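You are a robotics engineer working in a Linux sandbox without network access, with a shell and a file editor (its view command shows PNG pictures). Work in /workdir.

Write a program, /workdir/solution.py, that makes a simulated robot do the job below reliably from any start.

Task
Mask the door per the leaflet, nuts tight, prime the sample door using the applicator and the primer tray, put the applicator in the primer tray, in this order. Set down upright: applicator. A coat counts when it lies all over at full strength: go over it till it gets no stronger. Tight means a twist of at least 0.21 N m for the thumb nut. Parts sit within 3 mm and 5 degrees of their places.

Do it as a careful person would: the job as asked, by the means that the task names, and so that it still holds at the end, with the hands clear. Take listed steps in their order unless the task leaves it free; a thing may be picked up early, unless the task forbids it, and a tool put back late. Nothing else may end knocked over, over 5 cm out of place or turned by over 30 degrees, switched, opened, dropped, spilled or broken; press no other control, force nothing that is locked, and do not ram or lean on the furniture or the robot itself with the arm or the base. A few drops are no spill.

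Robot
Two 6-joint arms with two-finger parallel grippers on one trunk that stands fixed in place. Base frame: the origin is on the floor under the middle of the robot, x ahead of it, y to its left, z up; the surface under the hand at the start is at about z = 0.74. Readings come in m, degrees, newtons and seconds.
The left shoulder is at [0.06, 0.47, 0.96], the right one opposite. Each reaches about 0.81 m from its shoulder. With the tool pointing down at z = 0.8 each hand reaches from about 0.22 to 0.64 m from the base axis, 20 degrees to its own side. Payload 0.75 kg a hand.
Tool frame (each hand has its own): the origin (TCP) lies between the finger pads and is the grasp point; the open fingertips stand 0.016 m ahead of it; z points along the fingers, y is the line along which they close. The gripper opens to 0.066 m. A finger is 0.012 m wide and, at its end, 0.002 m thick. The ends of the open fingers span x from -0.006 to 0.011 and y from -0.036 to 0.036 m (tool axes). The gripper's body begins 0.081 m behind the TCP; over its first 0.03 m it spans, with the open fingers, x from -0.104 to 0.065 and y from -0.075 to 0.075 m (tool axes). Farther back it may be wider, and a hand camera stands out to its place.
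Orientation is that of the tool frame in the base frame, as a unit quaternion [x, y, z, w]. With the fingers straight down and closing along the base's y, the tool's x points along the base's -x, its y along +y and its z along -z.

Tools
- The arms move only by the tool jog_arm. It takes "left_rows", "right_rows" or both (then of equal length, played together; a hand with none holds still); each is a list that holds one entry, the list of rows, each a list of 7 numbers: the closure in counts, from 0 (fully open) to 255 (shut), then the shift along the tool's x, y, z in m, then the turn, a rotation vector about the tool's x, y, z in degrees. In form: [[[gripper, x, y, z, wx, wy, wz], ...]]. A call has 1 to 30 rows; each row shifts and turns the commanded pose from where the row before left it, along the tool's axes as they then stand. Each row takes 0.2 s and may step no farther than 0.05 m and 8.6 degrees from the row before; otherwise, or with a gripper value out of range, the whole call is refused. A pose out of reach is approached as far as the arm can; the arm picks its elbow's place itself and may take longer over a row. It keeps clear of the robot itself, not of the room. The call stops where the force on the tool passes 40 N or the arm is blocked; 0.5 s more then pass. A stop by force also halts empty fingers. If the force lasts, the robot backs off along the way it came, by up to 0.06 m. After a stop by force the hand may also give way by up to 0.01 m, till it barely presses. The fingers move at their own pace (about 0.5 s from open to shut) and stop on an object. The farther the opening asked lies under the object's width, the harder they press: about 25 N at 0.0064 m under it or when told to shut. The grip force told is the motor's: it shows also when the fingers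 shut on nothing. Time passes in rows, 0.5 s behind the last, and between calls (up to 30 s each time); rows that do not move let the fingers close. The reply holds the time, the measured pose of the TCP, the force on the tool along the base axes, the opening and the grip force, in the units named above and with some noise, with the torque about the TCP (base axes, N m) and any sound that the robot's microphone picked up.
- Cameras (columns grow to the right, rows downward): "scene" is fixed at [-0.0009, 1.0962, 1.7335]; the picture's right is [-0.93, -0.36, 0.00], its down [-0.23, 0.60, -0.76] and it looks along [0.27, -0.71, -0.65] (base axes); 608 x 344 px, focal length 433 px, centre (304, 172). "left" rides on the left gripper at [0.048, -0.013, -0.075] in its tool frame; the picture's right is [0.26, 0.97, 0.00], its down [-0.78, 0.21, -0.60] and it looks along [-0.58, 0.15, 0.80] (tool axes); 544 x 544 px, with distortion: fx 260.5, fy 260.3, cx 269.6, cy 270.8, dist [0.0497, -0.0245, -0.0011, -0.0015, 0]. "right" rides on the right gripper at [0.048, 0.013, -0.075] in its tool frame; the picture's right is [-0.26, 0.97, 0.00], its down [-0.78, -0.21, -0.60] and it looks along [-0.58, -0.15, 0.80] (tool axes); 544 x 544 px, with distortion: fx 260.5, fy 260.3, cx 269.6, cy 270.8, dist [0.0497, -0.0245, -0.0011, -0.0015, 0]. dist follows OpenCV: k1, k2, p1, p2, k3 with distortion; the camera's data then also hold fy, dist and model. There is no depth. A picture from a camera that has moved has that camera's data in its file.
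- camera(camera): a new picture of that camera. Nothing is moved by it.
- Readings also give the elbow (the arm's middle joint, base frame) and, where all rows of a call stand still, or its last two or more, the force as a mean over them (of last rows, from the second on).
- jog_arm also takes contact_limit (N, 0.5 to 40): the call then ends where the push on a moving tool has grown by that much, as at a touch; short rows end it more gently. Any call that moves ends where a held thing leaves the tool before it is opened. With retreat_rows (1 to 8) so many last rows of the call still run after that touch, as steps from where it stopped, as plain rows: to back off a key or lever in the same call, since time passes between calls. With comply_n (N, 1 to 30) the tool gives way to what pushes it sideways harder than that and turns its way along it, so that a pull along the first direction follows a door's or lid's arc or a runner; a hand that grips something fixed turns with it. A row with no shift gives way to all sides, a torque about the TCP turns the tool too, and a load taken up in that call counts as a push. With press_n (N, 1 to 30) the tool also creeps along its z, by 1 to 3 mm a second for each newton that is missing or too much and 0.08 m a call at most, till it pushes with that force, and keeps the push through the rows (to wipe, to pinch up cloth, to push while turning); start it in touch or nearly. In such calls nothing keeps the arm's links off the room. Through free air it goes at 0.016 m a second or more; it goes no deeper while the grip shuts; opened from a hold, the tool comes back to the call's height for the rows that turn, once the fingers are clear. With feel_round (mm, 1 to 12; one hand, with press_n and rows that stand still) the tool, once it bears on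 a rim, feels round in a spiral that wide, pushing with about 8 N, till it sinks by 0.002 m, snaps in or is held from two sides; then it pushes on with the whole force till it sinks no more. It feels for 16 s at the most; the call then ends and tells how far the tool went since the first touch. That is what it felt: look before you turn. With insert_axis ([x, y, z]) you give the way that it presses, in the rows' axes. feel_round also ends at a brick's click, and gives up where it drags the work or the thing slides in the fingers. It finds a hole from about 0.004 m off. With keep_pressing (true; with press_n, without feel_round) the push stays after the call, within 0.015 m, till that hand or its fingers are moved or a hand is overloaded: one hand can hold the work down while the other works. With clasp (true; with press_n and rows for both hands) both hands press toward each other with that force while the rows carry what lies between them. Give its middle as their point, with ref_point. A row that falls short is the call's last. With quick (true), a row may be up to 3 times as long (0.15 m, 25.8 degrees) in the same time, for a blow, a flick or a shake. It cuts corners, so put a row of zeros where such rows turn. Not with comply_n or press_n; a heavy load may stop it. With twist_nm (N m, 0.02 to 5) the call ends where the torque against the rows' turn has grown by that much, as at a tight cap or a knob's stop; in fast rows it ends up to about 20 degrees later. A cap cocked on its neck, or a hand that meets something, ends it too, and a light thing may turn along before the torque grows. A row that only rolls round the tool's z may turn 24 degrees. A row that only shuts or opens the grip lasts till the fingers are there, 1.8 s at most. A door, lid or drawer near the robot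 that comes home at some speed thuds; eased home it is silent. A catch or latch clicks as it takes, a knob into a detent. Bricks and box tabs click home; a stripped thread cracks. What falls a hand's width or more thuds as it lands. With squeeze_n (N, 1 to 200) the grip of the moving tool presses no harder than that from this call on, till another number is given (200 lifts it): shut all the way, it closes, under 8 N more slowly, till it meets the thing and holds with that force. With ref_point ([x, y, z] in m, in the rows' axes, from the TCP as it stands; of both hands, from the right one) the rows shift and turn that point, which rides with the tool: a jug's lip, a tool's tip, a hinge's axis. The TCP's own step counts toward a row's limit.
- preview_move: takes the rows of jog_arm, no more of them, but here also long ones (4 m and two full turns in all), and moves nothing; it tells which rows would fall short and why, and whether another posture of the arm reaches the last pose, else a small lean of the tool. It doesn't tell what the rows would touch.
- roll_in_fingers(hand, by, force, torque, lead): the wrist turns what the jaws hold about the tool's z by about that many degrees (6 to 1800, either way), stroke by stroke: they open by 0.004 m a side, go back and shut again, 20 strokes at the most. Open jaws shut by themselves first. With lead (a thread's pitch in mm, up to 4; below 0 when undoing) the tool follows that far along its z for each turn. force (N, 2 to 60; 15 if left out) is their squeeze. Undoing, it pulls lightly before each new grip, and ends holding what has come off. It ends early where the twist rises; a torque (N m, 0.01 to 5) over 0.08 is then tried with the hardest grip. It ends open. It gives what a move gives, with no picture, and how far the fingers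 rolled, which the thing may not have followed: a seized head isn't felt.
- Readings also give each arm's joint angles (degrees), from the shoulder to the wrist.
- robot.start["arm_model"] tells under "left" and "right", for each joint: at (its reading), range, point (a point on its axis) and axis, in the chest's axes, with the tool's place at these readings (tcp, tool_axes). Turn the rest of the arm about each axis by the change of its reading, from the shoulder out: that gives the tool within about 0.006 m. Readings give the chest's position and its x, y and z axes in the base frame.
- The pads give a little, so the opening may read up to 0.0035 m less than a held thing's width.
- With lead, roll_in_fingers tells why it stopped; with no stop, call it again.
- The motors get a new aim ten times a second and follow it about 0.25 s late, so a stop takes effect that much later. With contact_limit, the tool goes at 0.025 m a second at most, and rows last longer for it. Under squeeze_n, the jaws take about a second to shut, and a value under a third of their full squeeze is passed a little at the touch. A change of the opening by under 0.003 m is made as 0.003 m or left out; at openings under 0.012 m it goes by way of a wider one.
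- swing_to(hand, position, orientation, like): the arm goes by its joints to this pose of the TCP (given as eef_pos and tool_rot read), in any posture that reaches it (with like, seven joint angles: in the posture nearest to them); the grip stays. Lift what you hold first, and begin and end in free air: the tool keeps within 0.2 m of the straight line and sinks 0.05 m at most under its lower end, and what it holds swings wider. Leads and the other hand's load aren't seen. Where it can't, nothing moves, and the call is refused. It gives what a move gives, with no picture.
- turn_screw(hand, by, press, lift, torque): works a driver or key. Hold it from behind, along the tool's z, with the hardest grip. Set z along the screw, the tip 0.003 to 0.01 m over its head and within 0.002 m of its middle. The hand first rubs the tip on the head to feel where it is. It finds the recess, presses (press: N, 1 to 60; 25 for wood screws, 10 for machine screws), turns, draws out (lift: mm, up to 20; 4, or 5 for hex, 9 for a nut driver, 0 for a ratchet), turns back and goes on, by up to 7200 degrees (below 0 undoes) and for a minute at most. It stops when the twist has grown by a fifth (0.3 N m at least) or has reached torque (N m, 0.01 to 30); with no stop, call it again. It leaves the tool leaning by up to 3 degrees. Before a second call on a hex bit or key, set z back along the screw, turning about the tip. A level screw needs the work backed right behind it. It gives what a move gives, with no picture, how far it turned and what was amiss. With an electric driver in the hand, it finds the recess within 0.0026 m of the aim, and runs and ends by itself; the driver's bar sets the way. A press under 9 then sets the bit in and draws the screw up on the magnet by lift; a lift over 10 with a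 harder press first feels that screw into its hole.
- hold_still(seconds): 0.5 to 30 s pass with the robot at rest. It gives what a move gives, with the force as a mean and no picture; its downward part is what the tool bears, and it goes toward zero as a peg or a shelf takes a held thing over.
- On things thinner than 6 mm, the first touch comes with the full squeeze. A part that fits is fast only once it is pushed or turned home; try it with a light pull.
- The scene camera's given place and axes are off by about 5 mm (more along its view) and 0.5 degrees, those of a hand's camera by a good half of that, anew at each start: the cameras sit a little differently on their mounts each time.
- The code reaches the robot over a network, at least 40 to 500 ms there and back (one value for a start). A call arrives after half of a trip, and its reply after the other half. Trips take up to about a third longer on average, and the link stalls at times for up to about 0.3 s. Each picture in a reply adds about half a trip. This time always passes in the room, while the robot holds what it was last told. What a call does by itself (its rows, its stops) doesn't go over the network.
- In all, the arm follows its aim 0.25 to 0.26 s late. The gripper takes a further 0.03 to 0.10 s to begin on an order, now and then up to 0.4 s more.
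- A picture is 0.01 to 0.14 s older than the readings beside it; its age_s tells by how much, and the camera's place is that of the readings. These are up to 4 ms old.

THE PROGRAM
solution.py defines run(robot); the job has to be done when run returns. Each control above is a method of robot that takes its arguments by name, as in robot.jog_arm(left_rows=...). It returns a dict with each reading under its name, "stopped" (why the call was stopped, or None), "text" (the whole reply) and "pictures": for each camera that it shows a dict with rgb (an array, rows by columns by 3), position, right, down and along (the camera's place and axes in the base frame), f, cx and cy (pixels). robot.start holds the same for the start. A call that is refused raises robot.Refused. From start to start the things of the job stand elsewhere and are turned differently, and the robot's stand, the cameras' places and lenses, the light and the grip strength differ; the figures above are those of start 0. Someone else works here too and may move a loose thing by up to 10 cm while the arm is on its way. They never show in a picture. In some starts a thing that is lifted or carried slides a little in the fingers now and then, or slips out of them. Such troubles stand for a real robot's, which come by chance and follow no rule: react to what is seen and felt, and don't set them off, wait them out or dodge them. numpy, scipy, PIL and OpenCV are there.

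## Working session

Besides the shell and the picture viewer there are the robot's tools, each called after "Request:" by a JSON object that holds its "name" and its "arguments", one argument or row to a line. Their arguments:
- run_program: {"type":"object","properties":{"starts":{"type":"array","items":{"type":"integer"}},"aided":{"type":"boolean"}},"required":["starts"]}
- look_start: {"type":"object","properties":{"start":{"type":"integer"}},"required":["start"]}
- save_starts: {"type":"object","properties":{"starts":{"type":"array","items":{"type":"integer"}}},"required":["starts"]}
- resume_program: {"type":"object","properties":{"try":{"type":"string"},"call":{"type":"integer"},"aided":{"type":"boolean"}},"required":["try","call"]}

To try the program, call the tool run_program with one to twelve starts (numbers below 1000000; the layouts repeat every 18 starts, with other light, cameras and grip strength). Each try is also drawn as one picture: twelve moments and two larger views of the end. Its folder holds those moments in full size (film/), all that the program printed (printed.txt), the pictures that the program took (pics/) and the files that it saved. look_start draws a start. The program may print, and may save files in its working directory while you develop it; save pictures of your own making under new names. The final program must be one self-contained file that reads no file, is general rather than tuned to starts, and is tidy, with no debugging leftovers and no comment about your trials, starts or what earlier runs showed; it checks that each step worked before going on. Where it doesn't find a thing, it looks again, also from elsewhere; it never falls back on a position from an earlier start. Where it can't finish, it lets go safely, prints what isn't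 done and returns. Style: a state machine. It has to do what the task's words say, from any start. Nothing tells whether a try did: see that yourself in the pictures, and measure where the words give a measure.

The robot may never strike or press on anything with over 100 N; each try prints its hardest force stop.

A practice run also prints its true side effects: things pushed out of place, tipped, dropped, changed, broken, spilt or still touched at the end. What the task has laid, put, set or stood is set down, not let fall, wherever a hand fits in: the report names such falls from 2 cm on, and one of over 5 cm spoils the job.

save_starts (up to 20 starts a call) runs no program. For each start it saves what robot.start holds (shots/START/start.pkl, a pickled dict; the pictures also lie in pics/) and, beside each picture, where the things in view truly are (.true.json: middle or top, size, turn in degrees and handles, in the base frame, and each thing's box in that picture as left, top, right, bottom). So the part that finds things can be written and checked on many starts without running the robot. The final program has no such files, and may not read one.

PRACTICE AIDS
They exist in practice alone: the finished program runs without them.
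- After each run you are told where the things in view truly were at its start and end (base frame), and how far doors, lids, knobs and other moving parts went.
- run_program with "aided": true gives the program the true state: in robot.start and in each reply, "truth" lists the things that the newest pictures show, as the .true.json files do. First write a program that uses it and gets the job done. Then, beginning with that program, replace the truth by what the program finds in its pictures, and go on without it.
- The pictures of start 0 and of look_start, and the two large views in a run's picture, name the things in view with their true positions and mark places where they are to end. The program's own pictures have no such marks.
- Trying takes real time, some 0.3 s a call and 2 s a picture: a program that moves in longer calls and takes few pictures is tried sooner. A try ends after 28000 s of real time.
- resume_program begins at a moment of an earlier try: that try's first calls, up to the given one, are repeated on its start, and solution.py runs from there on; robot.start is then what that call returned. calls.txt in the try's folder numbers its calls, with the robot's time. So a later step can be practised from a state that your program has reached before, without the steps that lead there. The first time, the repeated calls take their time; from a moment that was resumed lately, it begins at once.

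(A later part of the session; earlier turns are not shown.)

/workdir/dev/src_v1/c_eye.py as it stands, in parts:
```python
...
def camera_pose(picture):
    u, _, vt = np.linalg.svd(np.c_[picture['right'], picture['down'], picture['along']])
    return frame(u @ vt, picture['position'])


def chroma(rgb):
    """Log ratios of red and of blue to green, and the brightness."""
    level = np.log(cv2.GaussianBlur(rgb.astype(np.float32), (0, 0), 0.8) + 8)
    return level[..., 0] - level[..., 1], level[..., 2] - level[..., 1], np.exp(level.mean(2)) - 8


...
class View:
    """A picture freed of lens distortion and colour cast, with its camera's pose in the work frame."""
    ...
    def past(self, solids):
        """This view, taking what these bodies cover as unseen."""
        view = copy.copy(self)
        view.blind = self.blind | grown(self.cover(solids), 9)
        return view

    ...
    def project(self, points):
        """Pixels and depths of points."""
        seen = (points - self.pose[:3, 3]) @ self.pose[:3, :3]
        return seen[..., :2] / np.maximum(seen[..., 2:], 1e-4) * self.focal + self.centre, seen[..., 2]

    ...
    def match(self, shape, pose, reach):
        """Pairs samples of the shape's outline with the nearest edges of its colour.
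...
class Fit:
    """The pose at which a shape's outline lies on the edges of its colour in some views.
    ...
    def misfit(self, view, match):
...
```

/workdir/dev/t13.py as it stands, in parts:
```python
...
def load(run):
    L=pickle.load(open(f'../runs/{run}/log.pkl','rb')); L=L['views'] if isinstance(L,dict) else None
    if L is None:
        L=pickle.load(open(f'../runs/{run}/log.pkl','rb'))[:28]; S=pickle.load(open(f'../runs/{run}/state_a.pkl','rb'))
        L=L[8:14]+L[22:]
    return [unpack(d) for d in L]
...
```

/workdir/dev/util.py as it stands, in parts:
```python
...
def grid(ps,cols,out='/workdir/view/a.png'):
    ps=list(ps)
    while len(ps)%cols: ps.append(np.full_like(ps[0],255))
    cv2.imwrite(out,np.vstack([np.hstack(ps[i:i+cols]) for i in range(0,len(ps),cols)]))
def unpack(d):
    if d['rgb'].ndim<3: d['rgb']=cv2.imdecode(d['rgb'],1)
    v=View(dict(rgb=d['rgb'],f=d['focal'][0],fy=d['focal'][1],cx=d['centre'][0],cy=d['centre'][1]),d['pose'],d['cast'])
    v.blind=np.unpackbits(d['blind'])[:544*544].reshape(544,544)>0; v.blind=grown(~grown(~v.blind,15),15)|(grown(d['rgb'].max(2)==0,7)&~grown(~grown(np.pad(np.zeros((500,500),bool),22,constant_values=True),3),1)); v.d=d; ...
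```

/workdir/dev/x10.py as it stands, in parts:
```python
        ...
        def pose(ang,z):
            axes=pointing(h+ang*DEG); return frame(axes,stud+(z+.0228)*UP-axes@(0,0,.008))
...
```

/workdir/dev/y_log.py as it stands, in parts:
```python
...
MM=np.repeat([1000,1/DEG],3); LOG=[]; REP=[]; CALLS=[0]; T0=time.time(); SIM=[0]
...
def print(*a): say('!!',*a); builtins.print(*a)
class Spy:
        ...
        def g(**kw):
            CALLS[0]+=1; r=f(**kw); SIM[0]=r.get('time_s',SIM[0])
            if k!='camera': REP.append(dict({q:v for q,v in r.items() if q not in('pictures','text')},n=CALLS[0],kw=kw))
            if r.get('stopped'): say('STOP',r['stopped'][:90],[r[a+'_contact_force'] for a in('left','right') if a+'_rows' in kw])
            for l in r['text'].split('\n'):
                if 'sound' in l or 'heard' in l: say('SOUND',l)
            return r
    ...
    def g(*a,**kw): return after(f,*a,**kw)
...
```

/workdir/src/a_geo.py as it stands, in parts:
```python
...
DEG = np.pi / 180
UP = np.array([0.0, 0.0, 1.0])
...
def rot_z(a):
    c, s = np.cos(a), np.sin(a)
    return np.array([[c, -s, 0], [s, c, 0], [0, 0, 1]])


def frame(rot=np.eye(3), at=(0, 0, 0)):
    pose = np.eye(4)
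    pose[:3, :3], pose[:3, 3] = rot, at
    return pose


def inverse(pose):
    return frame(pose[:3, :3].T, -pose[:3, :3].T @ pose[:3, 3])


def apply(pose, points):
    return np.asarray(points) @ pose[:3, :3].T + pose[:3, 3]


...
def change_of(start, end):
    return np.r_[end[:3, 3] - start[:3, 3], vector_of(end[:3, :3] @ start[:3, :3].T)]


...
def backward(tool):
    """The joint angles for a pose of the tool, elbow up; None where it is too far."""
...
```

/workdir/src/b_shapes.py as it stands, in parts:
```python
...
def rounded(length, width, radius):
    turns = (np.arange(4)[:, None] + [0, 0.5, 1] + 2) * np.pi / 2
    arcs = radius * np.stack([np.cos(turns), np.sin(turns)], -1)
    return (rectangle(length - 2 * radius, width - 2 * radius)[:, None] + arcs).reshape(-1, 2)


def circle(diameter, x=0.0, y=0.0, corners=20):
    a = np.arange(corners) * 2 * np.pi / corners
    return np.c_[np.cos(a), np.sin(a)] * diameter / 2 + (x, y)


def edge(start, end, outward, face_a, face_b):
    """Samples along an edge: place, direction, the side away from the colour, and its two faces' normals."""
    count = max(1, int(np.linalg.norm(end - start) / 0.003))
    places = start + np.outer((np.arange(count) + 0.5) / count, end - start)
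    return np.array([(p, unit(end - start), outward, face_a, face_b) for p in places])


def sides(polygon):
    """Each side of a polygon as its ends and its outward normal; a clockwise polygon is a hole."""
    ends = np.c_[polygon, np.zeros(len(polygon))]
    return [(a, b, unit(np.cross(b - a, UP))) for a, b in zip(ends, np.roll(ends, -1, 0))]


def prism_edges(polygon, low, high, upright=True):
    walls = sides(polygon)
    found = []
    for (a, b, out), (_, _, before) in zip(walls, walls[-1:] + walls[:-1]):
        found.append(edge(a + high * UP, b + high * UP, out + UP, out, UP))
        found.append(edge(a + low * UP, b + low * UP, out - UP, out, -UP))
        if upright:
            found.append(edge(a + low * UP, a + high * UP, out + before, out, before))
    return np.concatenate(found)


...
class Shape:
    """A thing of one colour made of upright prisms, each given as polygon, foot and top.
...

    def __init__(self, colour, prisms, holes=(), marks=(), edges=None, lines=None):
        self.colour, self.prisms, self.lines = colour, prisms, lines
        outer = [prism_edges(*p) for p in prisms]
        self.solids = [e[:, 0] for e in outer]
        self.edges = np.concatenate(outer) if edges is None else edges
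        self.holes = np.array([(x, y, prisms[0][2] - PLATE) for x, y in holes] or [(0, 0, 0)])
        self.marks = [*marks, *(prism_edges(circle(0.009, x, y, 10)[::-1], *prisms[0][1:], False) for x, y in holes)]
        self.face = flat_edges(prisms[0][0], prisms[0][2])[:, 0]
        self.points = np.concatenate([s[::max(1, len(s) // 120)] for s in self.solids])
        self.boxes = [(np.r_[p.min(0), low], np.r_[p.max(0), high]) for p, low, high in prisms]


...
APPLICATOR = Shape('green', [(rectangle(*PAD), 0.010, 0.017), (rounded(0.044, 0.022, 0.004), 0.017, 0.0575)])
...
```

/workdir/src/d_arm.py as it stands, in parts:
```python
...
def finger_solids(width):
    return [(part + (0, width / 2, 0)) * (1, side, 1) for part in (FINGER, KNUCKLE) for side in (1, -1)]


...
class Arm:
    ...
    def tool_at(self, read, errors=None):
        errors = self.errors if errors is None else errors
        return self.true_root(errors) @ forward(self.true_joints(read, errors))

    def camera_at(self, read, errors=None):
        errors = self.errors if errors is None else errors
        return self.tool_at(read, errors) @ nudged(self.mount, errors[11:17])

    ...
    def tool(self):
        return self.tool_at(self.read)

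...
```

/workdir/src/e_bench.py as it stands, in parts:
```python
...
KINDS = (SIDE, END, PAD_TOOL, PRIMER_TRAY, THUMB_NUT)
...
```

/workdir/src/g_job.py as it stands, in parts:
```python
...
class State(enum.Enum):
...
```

View /workdir/view/a.png

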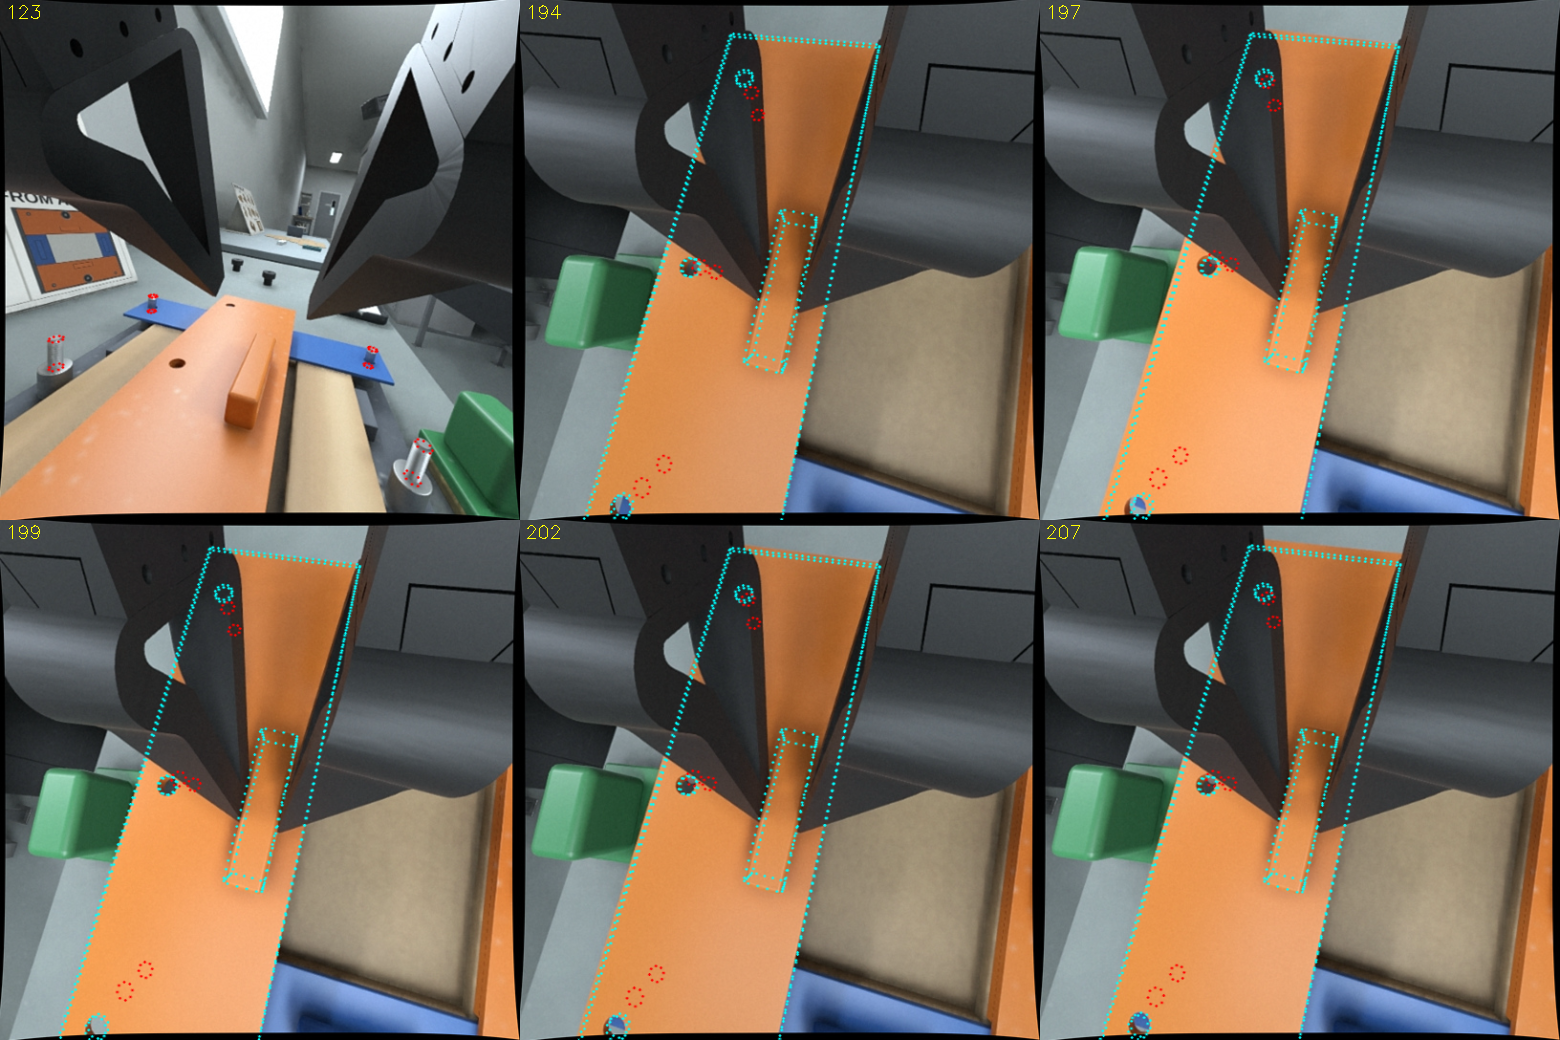

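```bash
cd /workdir/dev; cat > t20.py <<'E'
from util import *
from e_bench import *
L=pickle.load(open('../runs/023_start0/log.pkl','rb'))
v=unpack([d for d in L if d['n']==123][0])
r,b,l=chroma(v.rgb); r-=v.d['cast'][0]; b-=v.d['cast'][1]
for x,y in[(100,450),(180,420),(250,480),(220,340),(60,490),(340,450),(60,420)]:
    i,j=543-int(y*544/520),543-int(x*544/520); print(x,y,v.rgb[i,j],r[i,j].round(2),b[i,j].round(2),v.masks['orange'][i,j])
V=[unpack(d) for d in L if d.get('stock')==140 or 123<d['n']<=140]
ims=[]
for v in V:
    im=v.rgb[:,:,::-1].copy(); im[v.blind]=im[v.blind]//2+np.uint8([60,0,60])
    for P in ([-.161,-.029,.015],[-.137,-.345,.015]):
        p,d=v.project(np.array(P)); 
        if d>0 and np.abs(p).max()<3000: cv2.circle(im,tuple(int(x) for x in p),5,(0,0,255),2)
    im=cv2.resize(im[::-1,::-1],(390,390),interpolation=cv2.INTER_AREA); cv2.putText(im,str(v.d['n']),(5,18),0,.6,(0,255,255)); ims.append(im)
grid(ims,4)
E
python t20.py
```

```text
100 450 [232 166 125] 0.41 -0.28 True
180 420 [244 195 169] 0.3 -0.15 False
250 480 [223 153 106] 0.45 -0.36 True
220 340 [252 207 180] 0.28 -0.15 False
60 490 [229 154 108] 0.46 -0.36 True
340 450 [230 211 178] 0.17 -0.18 False
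60 420 [188 168 137] 0.2 -0.21 False
```

View /workdir/view/a.png

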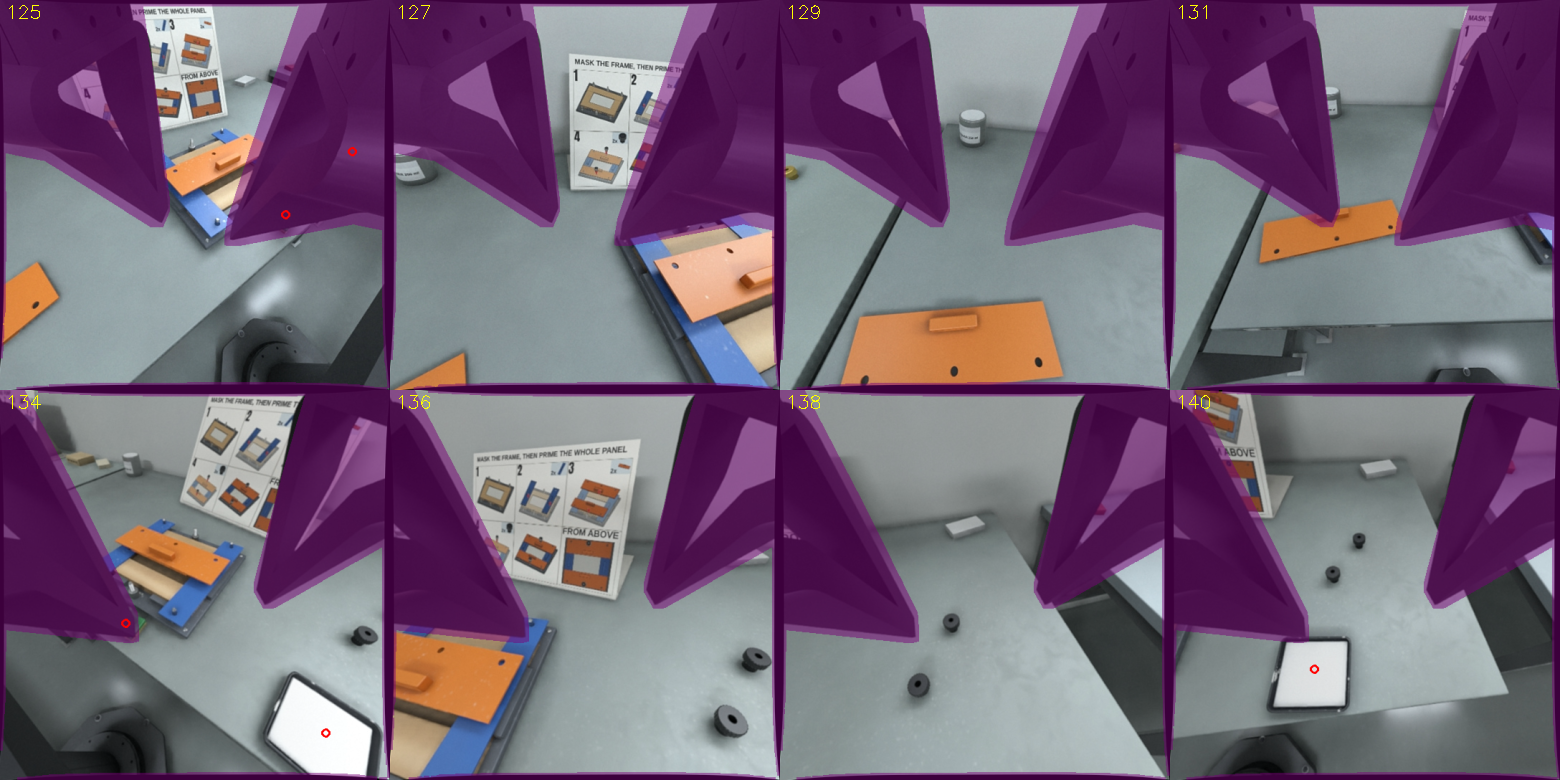

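```bash
cd /workdir/dev; ls ../runs/023_start0/pics | tail -14 | tr '\n' ' '; cat ../runs/023_start0/pics/$(ls ../runs/023_start0/pics | tail -2 | head -1); cat > off.py <<'E'
"""offline access to a run: state files and raw pictures"""
from util import *
from g_job import *
import json,g_job
from PIL import Image
KN={k.name:k for k in KINDS}; MM=np.repeat([1000,1/DEG],3)
class NoRobot:
    Refused=KeyError
def state(run,n):
    class Un(pickle.Unpickler):
        def persistent_load(s,p): return {'robot':lambda:NoRobot(),'kind':lambda:KN[p[1]],'grasp':lambda:KN[p[1]].grasps[p[2]],'state':lambda:State[p[1]],'class':lambda:getattr(g_job,p[1]),'reply':lambda:p[1]}[p[0]]()
    return Un(open(glob.glob(f'/workdir/runs/{run}*/state_{n:04d}.pkl')[0],'rb')).load()
def raw(run,name,arm,width):
    f=glob.glob(f'/workdir/runs/{run}*/pics/{name}.png')[0]; p=json.load(open(f[:-3]+'json')); p['rgb']=np.array(Image.open(f).convert('RGB'))
    read=backward(inverse(arm.root)@camera_pose(p)@inverse(arm.mount)); v=View(p,arm.camera_at(read),arm.cast); v.read=read; v.tool=arm.tool_at(read)
    return v.past([apply(v.tool,s) for s in finger_solids(width)])
def draw(v,items,size=520,label=''):
    im=v.rgb[:,:,::-1].copy()
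    for P,col in items:
        if P.shape[1]==3: px,dep=v.project(P); px=px[(dep>.01)&(np.abs(px).max(1)<2000)]
        else: px=P
        for p in px: cv2.circle(im,(int(p[0]*4),int(p[1]*4)),4,col,-1,cv2.LINE_AA,2)
    im=cv2.resize(im[::-1,::-1],(size,size),interpolation=cv2.INTER_AREA); cv2.putText(im,str(label),(5,18),0,.6,(0,255,255)); return im
E
```

```text
608_right.json 608_right.png 612_right.json 612_right.png 615_right.json 615_right.png 616_right.json 616_right.png 618_right.json 618_right.png 622_right.json 622_right.png 626_right.json 626_right.png {"position": [0.4851, -0.0953, 0.8694], "right": [-0.9595, 0.2286, 0.1651], "down": [0.2389, 0.3476, 0.9066], "along": [0.1498, 0.9094, -0.3882], "f": 260.5, "cx": 269.6, "cy": 270.8, "fy": 260.3, "dist": [0.0497, -0.0245, -0.0011, -0.0015, 0], "model": "radial", "age_s": 0.13}
```

```bash
cd /workdir/dev; cat > t21.py <<'E'
from off import *
j=state('023_start0',563); a=j.cell.arms[1]; g=a.grasp
ims=[]
for n in (606,608,612,615,618,622,626):
    try: v=raw('023_start0',f'{n}_right',a,.043)
    except IndexError: continue
    h=g.tool
    for it in range(3):
        f=Fit(APPLICATOR,v.tool@inverse(h),[v],[0.004,0.001,0.004,DEG,4*DEG,DEG],(16,8,4,3),v.tool[:3,:3]); h=inverse(f.pose)@v.tool
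        print(n,it,change_of(inverse(g.tool),inverse(h))*MM,f.count,round(f.share,2),'tilt',np.degrees(np.arccos(f.pose[2,2])).round(1),f.pose[:3,3]*1000)
    m=v.match(APPLICATOR,f.pose,3)
    if n>608: ims.append(draw(v,[(apply(f.pose,np.concatenate(APPLICATOR.solids)),(255,255,0)),(m[1],(0,0,255))],520,n))
    if n==608: ims.append(draw(v,[],520,n))
grid(ims,3)
E
python t21.py
```

```text
606 0 [ 0.  0. -0.  0. -0.  0.] 0 0.0 tilt 0.4 [-190.281  -34.349   53.256]
606 1 [ 0.  0. -0.  0.  0. -0.] 0 0.0 tilt 0.4 [-190.281  -34.349   53.256]
606 2 [ 0.  0. -0.  0.  0. -0.] 0 0.0 tilt 0.4 [-190.281  -34.349   53.256]
608 0 [ 0.457  0.279  1.37   0.536 -6.321 -0.317] 40 0.78 tilt 6.5 [-157.449  -28.707    0.44 ]
608 1 [ 0.372  0.199  1.468  0.795 -6.543 -0.304] 41 0.8 tilt 6.8 [-157.313  -28.773    0.425]
608 2 [ 0.315  0.115  1.507  1.047 -6.693 -0.298] 42 0.82 tilt 6.9 [-157.236  -28.849    0.434]
612 0 [-1.631  0.211 -0.612 -0.099 -5.396 -0.002] 29 0.6 tilt 5.1 [-159.267  -30.144   28.214]
612 1 [-1.664  0.203 -0.588 -0.061 -5.484  0.001] 29 0.6 tilt 5.2 [-159.226  -30.147   28.219]
612 2 [-1.67   0.198 -0.584 -0.045 -5.497  0.002] 29 0.6 tilt 5.2 [-159.218  -30.151   28.219]
615 0 [-1.958 -0.33  -0.075  0.951 -6.115  0.128] 39 0.71 tilt 1.9 [-137.92  -340.832   33.34 ]
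615 1 [-1.832 -0.486 -0.009  2.361 -5.73   0.221] 41 0.73 tilt 3.0 [-138.091 -340.839   33.216]
615 2 [-1.835 -0.535  0.002  2.779 -5.713  0.263] 38 0.66 tilt 3.3 [-138.131 -340.867   33.209]
618 0 [-1.893 -0.125 -0.123  0.821 -6.011  0.123] 40 0.75 tilt 2.1 [-139.595 -347.662   23.974]
618 1 [-1.964 -0.329  0.063  1.757 -6.145  0.164] 39 0.72 tilt 2.5 [-139.712 -347.898   23.863]
618 2 [-1.969 -0.416  0.123  2.185 -6.141  0.178] 39 0.72 tilt 2.7 [-139.775 -347.969   23.817]
622 0 [ -4.206  -0.306   1.632   1.498 -10.76    0.131] 38 0.68 tilt 3.9 [-140.387 -352.145   42.042]
622 1 [ -4.898  -0.394   1.433   1.731 -12.795   0.1  ] 40 0.71 tilt 5.8 [-140.261 -352.592   42.599]
622 2 [ -5.012  -0.509   1.439   2.271 -13.119   0.091] 43 0.77 tilt 6.2 [-140.322 -352.728   42.661]
626 0 [ -4.783   0.263   0.7     0.357 -13.196   0.081] 37 0.79 tilt 1.2 [-0.096 -0.933 44.067]
626 1 [ -4.932   0.176   0.792   0.586 -13.607   0.079] 37 0.79 tilt 1.3 [-0.012 -0.757 44.059]
626 2 [ -4.944   0.159   0.802   0.645 -13.636   0.081] 37 0.79 tilt 1.3 [ 0.004 -0.742 44.055]
```

View /workdir/view/a.png

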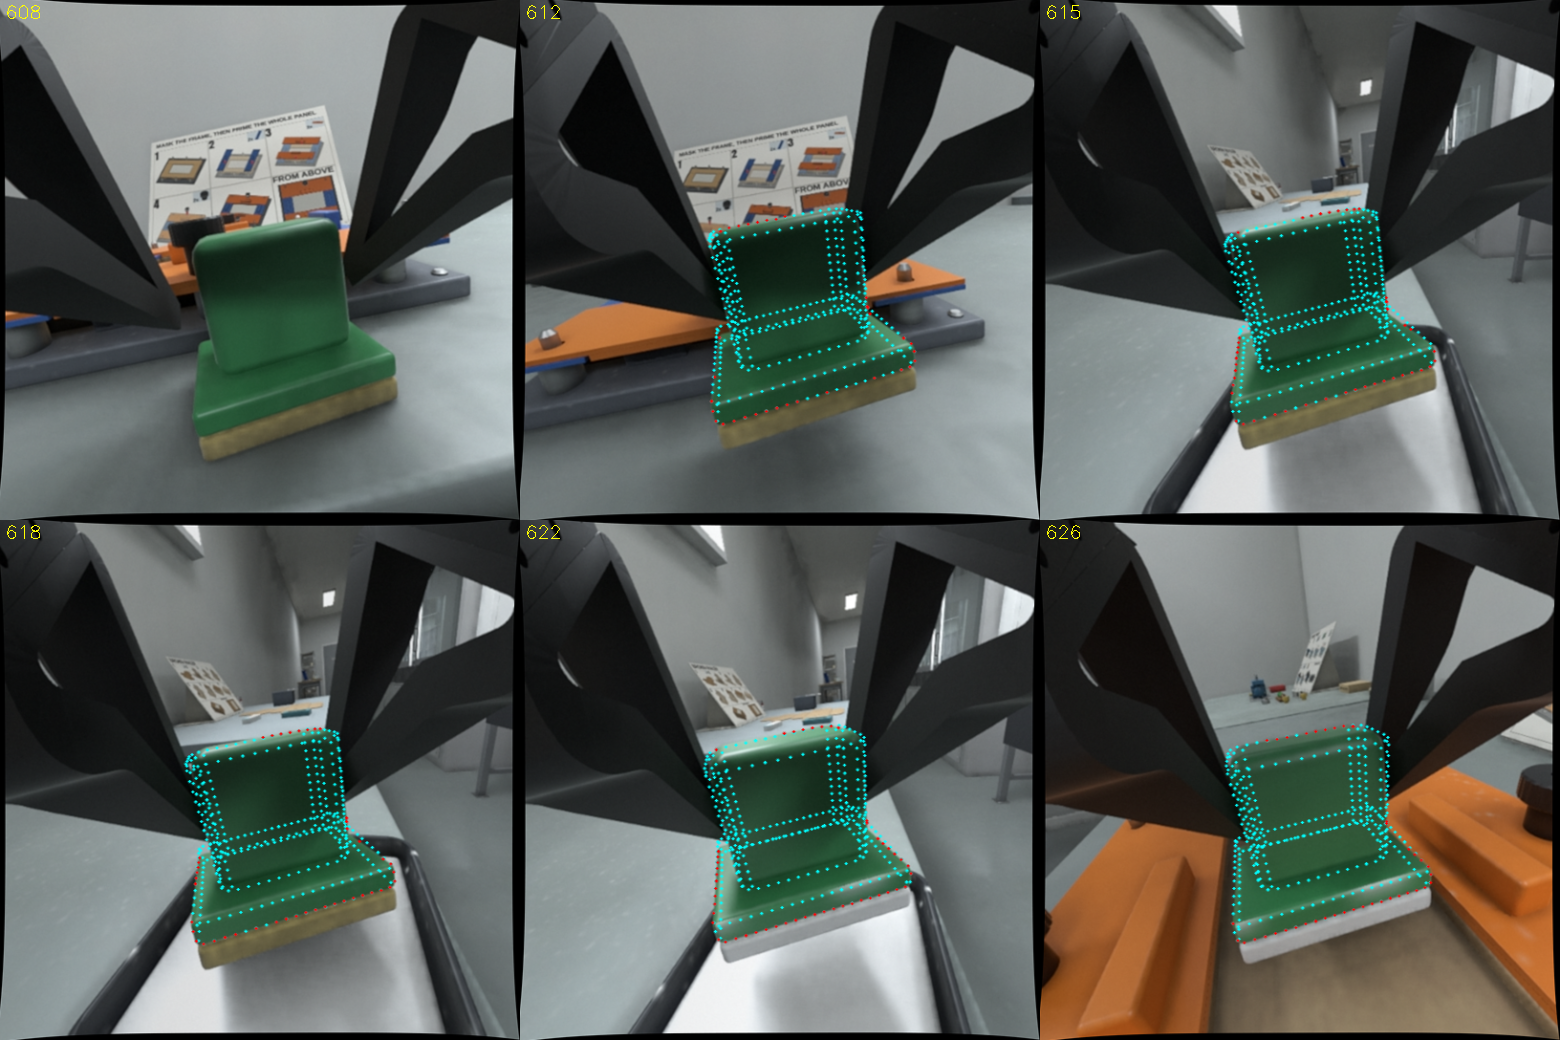

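```bash
cd /workdir; python - <<'E'
def sub(f,a,b):
    s=open(f).read(); assert s.count(a)==1,(f,a,s.count(a)); open(f,'w').write(s.replace(a,b))
sub('src/b_shapes.py','''def prism_edges(polygon, low, high, upright=True):
    walls = sides(polygon)
    found = []
    for (a, b, out), (_, _, before) in zip(walls, walls[-1:] + walls[:-1]):
        found.append(edge(a + high * UP, b + high * UP, out + UP, out, UP))
        found.append(edge(a + low * UP, b + low * UP, out - UP, out, -UP))
        if upright:
            found.append(edge(a + low * UP, a + high * UP, out + before, out, before))
    return np.concatenate(found)
''','''def prism_edges(polygon, low, high, upright=True, rounding=0.0):
    """Samples along the edges of an upright prism whose top edges may be rounded."""
    walls = sides(polygon)
    slopes = np.array([(0, 0, 22.5), (22.5, 45, 67.5), (67.5, 90, 90)] if rounding else [(0, 45, 90)]) * DEG
    found = []
    for (a, b, out), (_, _, before) in zip(walls, walls[-1:] + walls[:-1]):
        for angles in slopes:
            below, normal, above = np.outer(np.cos(angles), out) + np.outer(np.sin(angles), UP)
            rise = high * UP + rounding * (normal - out - UP)
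            found.append(edge(a + rise, b + rise, normal, below, above))
        found.append(edge(a + low * UP, b + low * UP, out - UP, out, -UP))
        if upright:
            found.append(edge(a + low * UP, a + (high - rounding) * UP, out + before, out, before))
    return np.concatenate(found)
''')
sub('src/b_shapes.py','''edges=None, lines=None):''','''edges=None, lines=None, roundings=(0, 0)):''')
sub('src/b_shapes.py','''outer = [prism_edges(*p) for p in prisms]''','''outer = [prism_edges(*prism, rounding=rounding) for prism, rounding in zip(prisms, roundings)]''')
E
cd dev; ls ../runs/023_start15/pics | tail -16 | tr '\n' ' '; cat > t22.py <<'E'
from off import *
S=[]
a=state('023_start0',563).cell.arms[1]
for n in (606,608): S.append((raw('023_start0',f'{n}_right',a,.066),frame(rot_z(-83*DEG),(-.159,-.029,0))))
a=state('023_start15',421).cell.arms[1]
names=sorted(glob.glob('../runs/023_start15/pics/*.png'))
for f,w in zip(names[-8:-6],(.066,.044)): S.append((raw('023_start15',f.split('/')[-1][:-4],a,w),frame(rot_z(-86*DEG),(-.075,-.489,0))))
for run in ('016','017','018'):
    for d in pickle.load(open(glob.glob(f'../runs/{run}*/log.pkl')[0],'rb')):
        if not d['load'] and np.linalg.norm(d['tool'][:3,3]-(-.075,-.488,.04))<.1: S.append((unpack(d),frame(rot_z(-86*DEG),(-.075,-.488,0))))
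print(len(S))
def trial(top=.058,r=.004,r0=.0015,lo=.010,hi=.017,L=.044,W=.022,pl=.060,pw=.040,c=.002,verbose=False):
    sh=Shape('green',[(rounded(pl,pw,c),lo,hi),(rounded(L,W,max(r,.001)),hi,top)],roundings=(r0,r)); out=[]
    for v,g in S:
        f=Fit(sh,g,[v],[.02,.02,.005,5*DEG,5*DEG,.2],(16,8,4,3)); f=Fit(sh,f.pose,[v],[.02,.02,.005,5*DEG,5*DEG,.2],(4,3))
        m=f.misfit(v,v.match(sh,f.pose,3))[0]
        out.append((np.degrees(np.arccos(f.pose[2,2])),f.pose[2,3]*1000,f.share,np.mean(np.minimum(np.abs(m),2))))
    out=np.array(out); return out
for kw in [dict(top=.0575,r=1e-5,r0=1e-5,c=1e-4),{},dict(r=.003),dict(r=.005),dict(r=.006),dict(r0=.0025),dict(r0=.001,c=.001),dict(lo=.0105),dict(lo=.0095),dict(hi=.018),dict(hi=.018,r0=.002),dict(hi=.016),dict(pl=.061,pw=.041),dict(pl=.059,pw=.039),dict(top=.0575),dict(top=.0585),dict(c=.003)]:
    o=trial(**kw); print(kw,'\n   tilt',o[:,0].round(1),'z',o[:,1].round(1),'share',o[:,2].mean().round(3),'res',o[:,3].mean().round(3))
E
python t22.py
```

```text
459_right.json 459_right.png 461_right.json 461_right.png 464_right.json 464_right.png 468_right.json 468_right.png 469_right.json 469_right.png 471_right.json 471_right.png 475_right.json 475_right.png 478_right.json 478_right.png 6
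{'top': 0.0575, 'r': 1e-05, 'r0': 1e-05, 'c': 0.0001} 
   tilt [1.4 8.  0.6 4.2 1.8 2.1] z [-2.   0.1 -1.2  0.4 -2.6 -2.9] share 0.727 res 0.585
{} 
   tilt [1.2 3.3 1.7 0.2 1.7 2.1] z [ 0.2  0.7  0.8  1.7 -0.4  0.1] share 0.799 res 0.404
{'r': 0.003} 
   tilt [1.1 4.1 1.1 1.4 1.6 1.6] z [-0.1  0.5  0.8  1.1 -0.6 -0.1] share 0.808 res 0.434
{'r': 0.005} 
   tilt [1.8 3.8 2.3 3.8 1.2 2.8] z [ 1.   0.9  0.8  1.1 -0.3  0.3] share 0.77 res 0.441
{'r': 0.006} 
   tilt [2.8 4.6 3.  4.1 1.6 3.8] z [ 2.6  1.1  0.9  1.1 -0.1  0.4] share 0.752 res 0.468
{'r0': 0.0025} 
   tilt [0.7 2.1 1.  1.2 1.6 1.7] z [0.9 0.7 1.6 1.4 0.4 0.7] share 0.853 res 0.36
{'r0': 0.001, 'c': 0.001} 
   tilt [1.5 5.8 2.1 3.  1.9 2.4] z [-0.   0.7  0.1  0.9 -0.8 -0.4] share 0.766 res 0.487
{'lo': 0.0105} 
   tilt [0.5 4.6 1.6 2.3 1.7 2.1] z [ 0.1  0.7  0.8  1.1 -0.4  0.1] share 0.801 res 0.418
{'lo': 0.0095} 
   tilt [1.9 2.3 1.9 0.2 1.7 2.1] z [ 0.3  0.8  0.8  1.7 -0.5  0.1] share 0.809 res 0.429
{'hi': 0.018} 
   tilt [3.  5.  2.7 2.5 1.1 2.8] z [ 0.   0.8 -0.   1.4 -1.4 -0.6] share 0.763 res 0.459
{'hi': 0.018, 'r0': 0.002} 
   tilt [2.5 4.2 2.4 2.7 2.  2.4] z [ 0.1  0.7  0.4  1.2 -0.8 -0.3] share 0.772 res 0.449
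{'hi': 0.016} 
   tilt [0.2 1.7 0.9 0.9 1.6 1.7] z [0.9 0.8 1.6 1.5 0.4 0.8] share 0.861 res 0.331
{'pl': 0.061, 'pw': 0.041} 
   tilt [2.3 6.6 2.6 5.6 2.3 2.5] z [ 0.2  0.7 -1.6  0.4 -4.  -1.2] share 0.761 res 0.451
{'pl': 0.059, 'pw': 0.039} 
   tilt [1.1 1.7 1.2 1.  2.6 1.9] z [1.6 0.8 3.  1.9 3.4 1.5] share 0.844 res 0.375
{'top': 0.0575} 
   tilt [1.4 5.6 2.  3.8 0.8 2.4] z [ 0.5  1.3  0.9  1.3 -0.4  0.3] share 0.797 res 0.419
{'top': 0.0585} 
   tilt [1.2 2.4 1.4 0.3 1.6 1.9] z [ 0.1  0.2  0.7  1.2 -0.6 -0.2] share 0.834 res 0.376
{'c': 0.003} 
   tilt [1.1 2.1 1.6 0.4 1.7 2. ] z [ 0.4  0.8  0.9  1.7 -0.1  0.2] share 0.808 res 0.45
```

```bash
cd /workdir/dev; sed -i '/^for kw in/,$d' t22.py; cat >> t22.py <<'E'
import itertools
res=[]
for hi,r0,c,r,top in itertools.product((.0155,.016,.0165),(.001,.0015,.002,.0025),(.002,.003),(.004,.005),(.058,)):
    o=trial(hi=hi,r0=r0,c=c,r=r,top=top); res.append((o[:,3].mean(),hi,r0,c,r,top,o))
for x in sorted(res,key=lambda x:x[0])[:8]: o=x[-1]; print(np.array(x[1:-1])*1000,'tilt',o[:,0].round(1),'z',o[:,1].round(1),'share',o[:,2].mean().round(3),'res',o[:,3].mean().round(3))
E
python t22.py
```

```text
6
[16.5  2.5  2.   4.  58. ] tilt [0.2 1.1 0.8 0.7 1.7 1.7] z [1.3 0.9 1.9 1.6 0.8 1.1] share 0.86 res 0.317
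[16.  2.  2.  4. 58.] tilt [0.2 0.9 0.8 0.7 1.7 1.7] z [1.3 0.9 2.  1.7 0.8 1.1] share 0.865 res 0.323
[16.   1.5  2.   4.  58. ] tilt [0.2 1.7 0.9 0.9 1.6 1.7] z [0.9 0.8 1.6 1.5 0.4 0.8] share 0.861 res 0.331
[15.5  1.   2.   4.  58. ] tilt [0.4 1.5 1.  0.9 1.6 1.7] z [0.9 0.8 1.7 1.5 0.4 0.8] share 0.862 res 0.332
[16.  2.  3.  4. 58.] tilt [0.2 0.3 0.7 0.7 1.8 1.8] z [1.5 1.  2.2 1.7 1.2 1.3] share 0.849 res 0.334
[15.5  1.5  2.   4.  58. ] tilt [0.5 0.4 0.9 0.6 1.7 1.7] z [1.3 1.  2.1 1.7 0.8 1.2] share 0.851 res 0.336
[16.   2.5  3.   5.  58. ] tilt [0.4 0.8 1.  0.9 1.5 1.8] z [2.1 1.2 2.7 2.  1.9 1.8] share 0.865 res 0.337
[16.  2.  3.  5. 58.] tilt [0.1 0.3 1.2 1.3 1.6 1.9] z [1.9 1.  2.3 1.8 1.5 1.6] share 0.857 res 0.338
```

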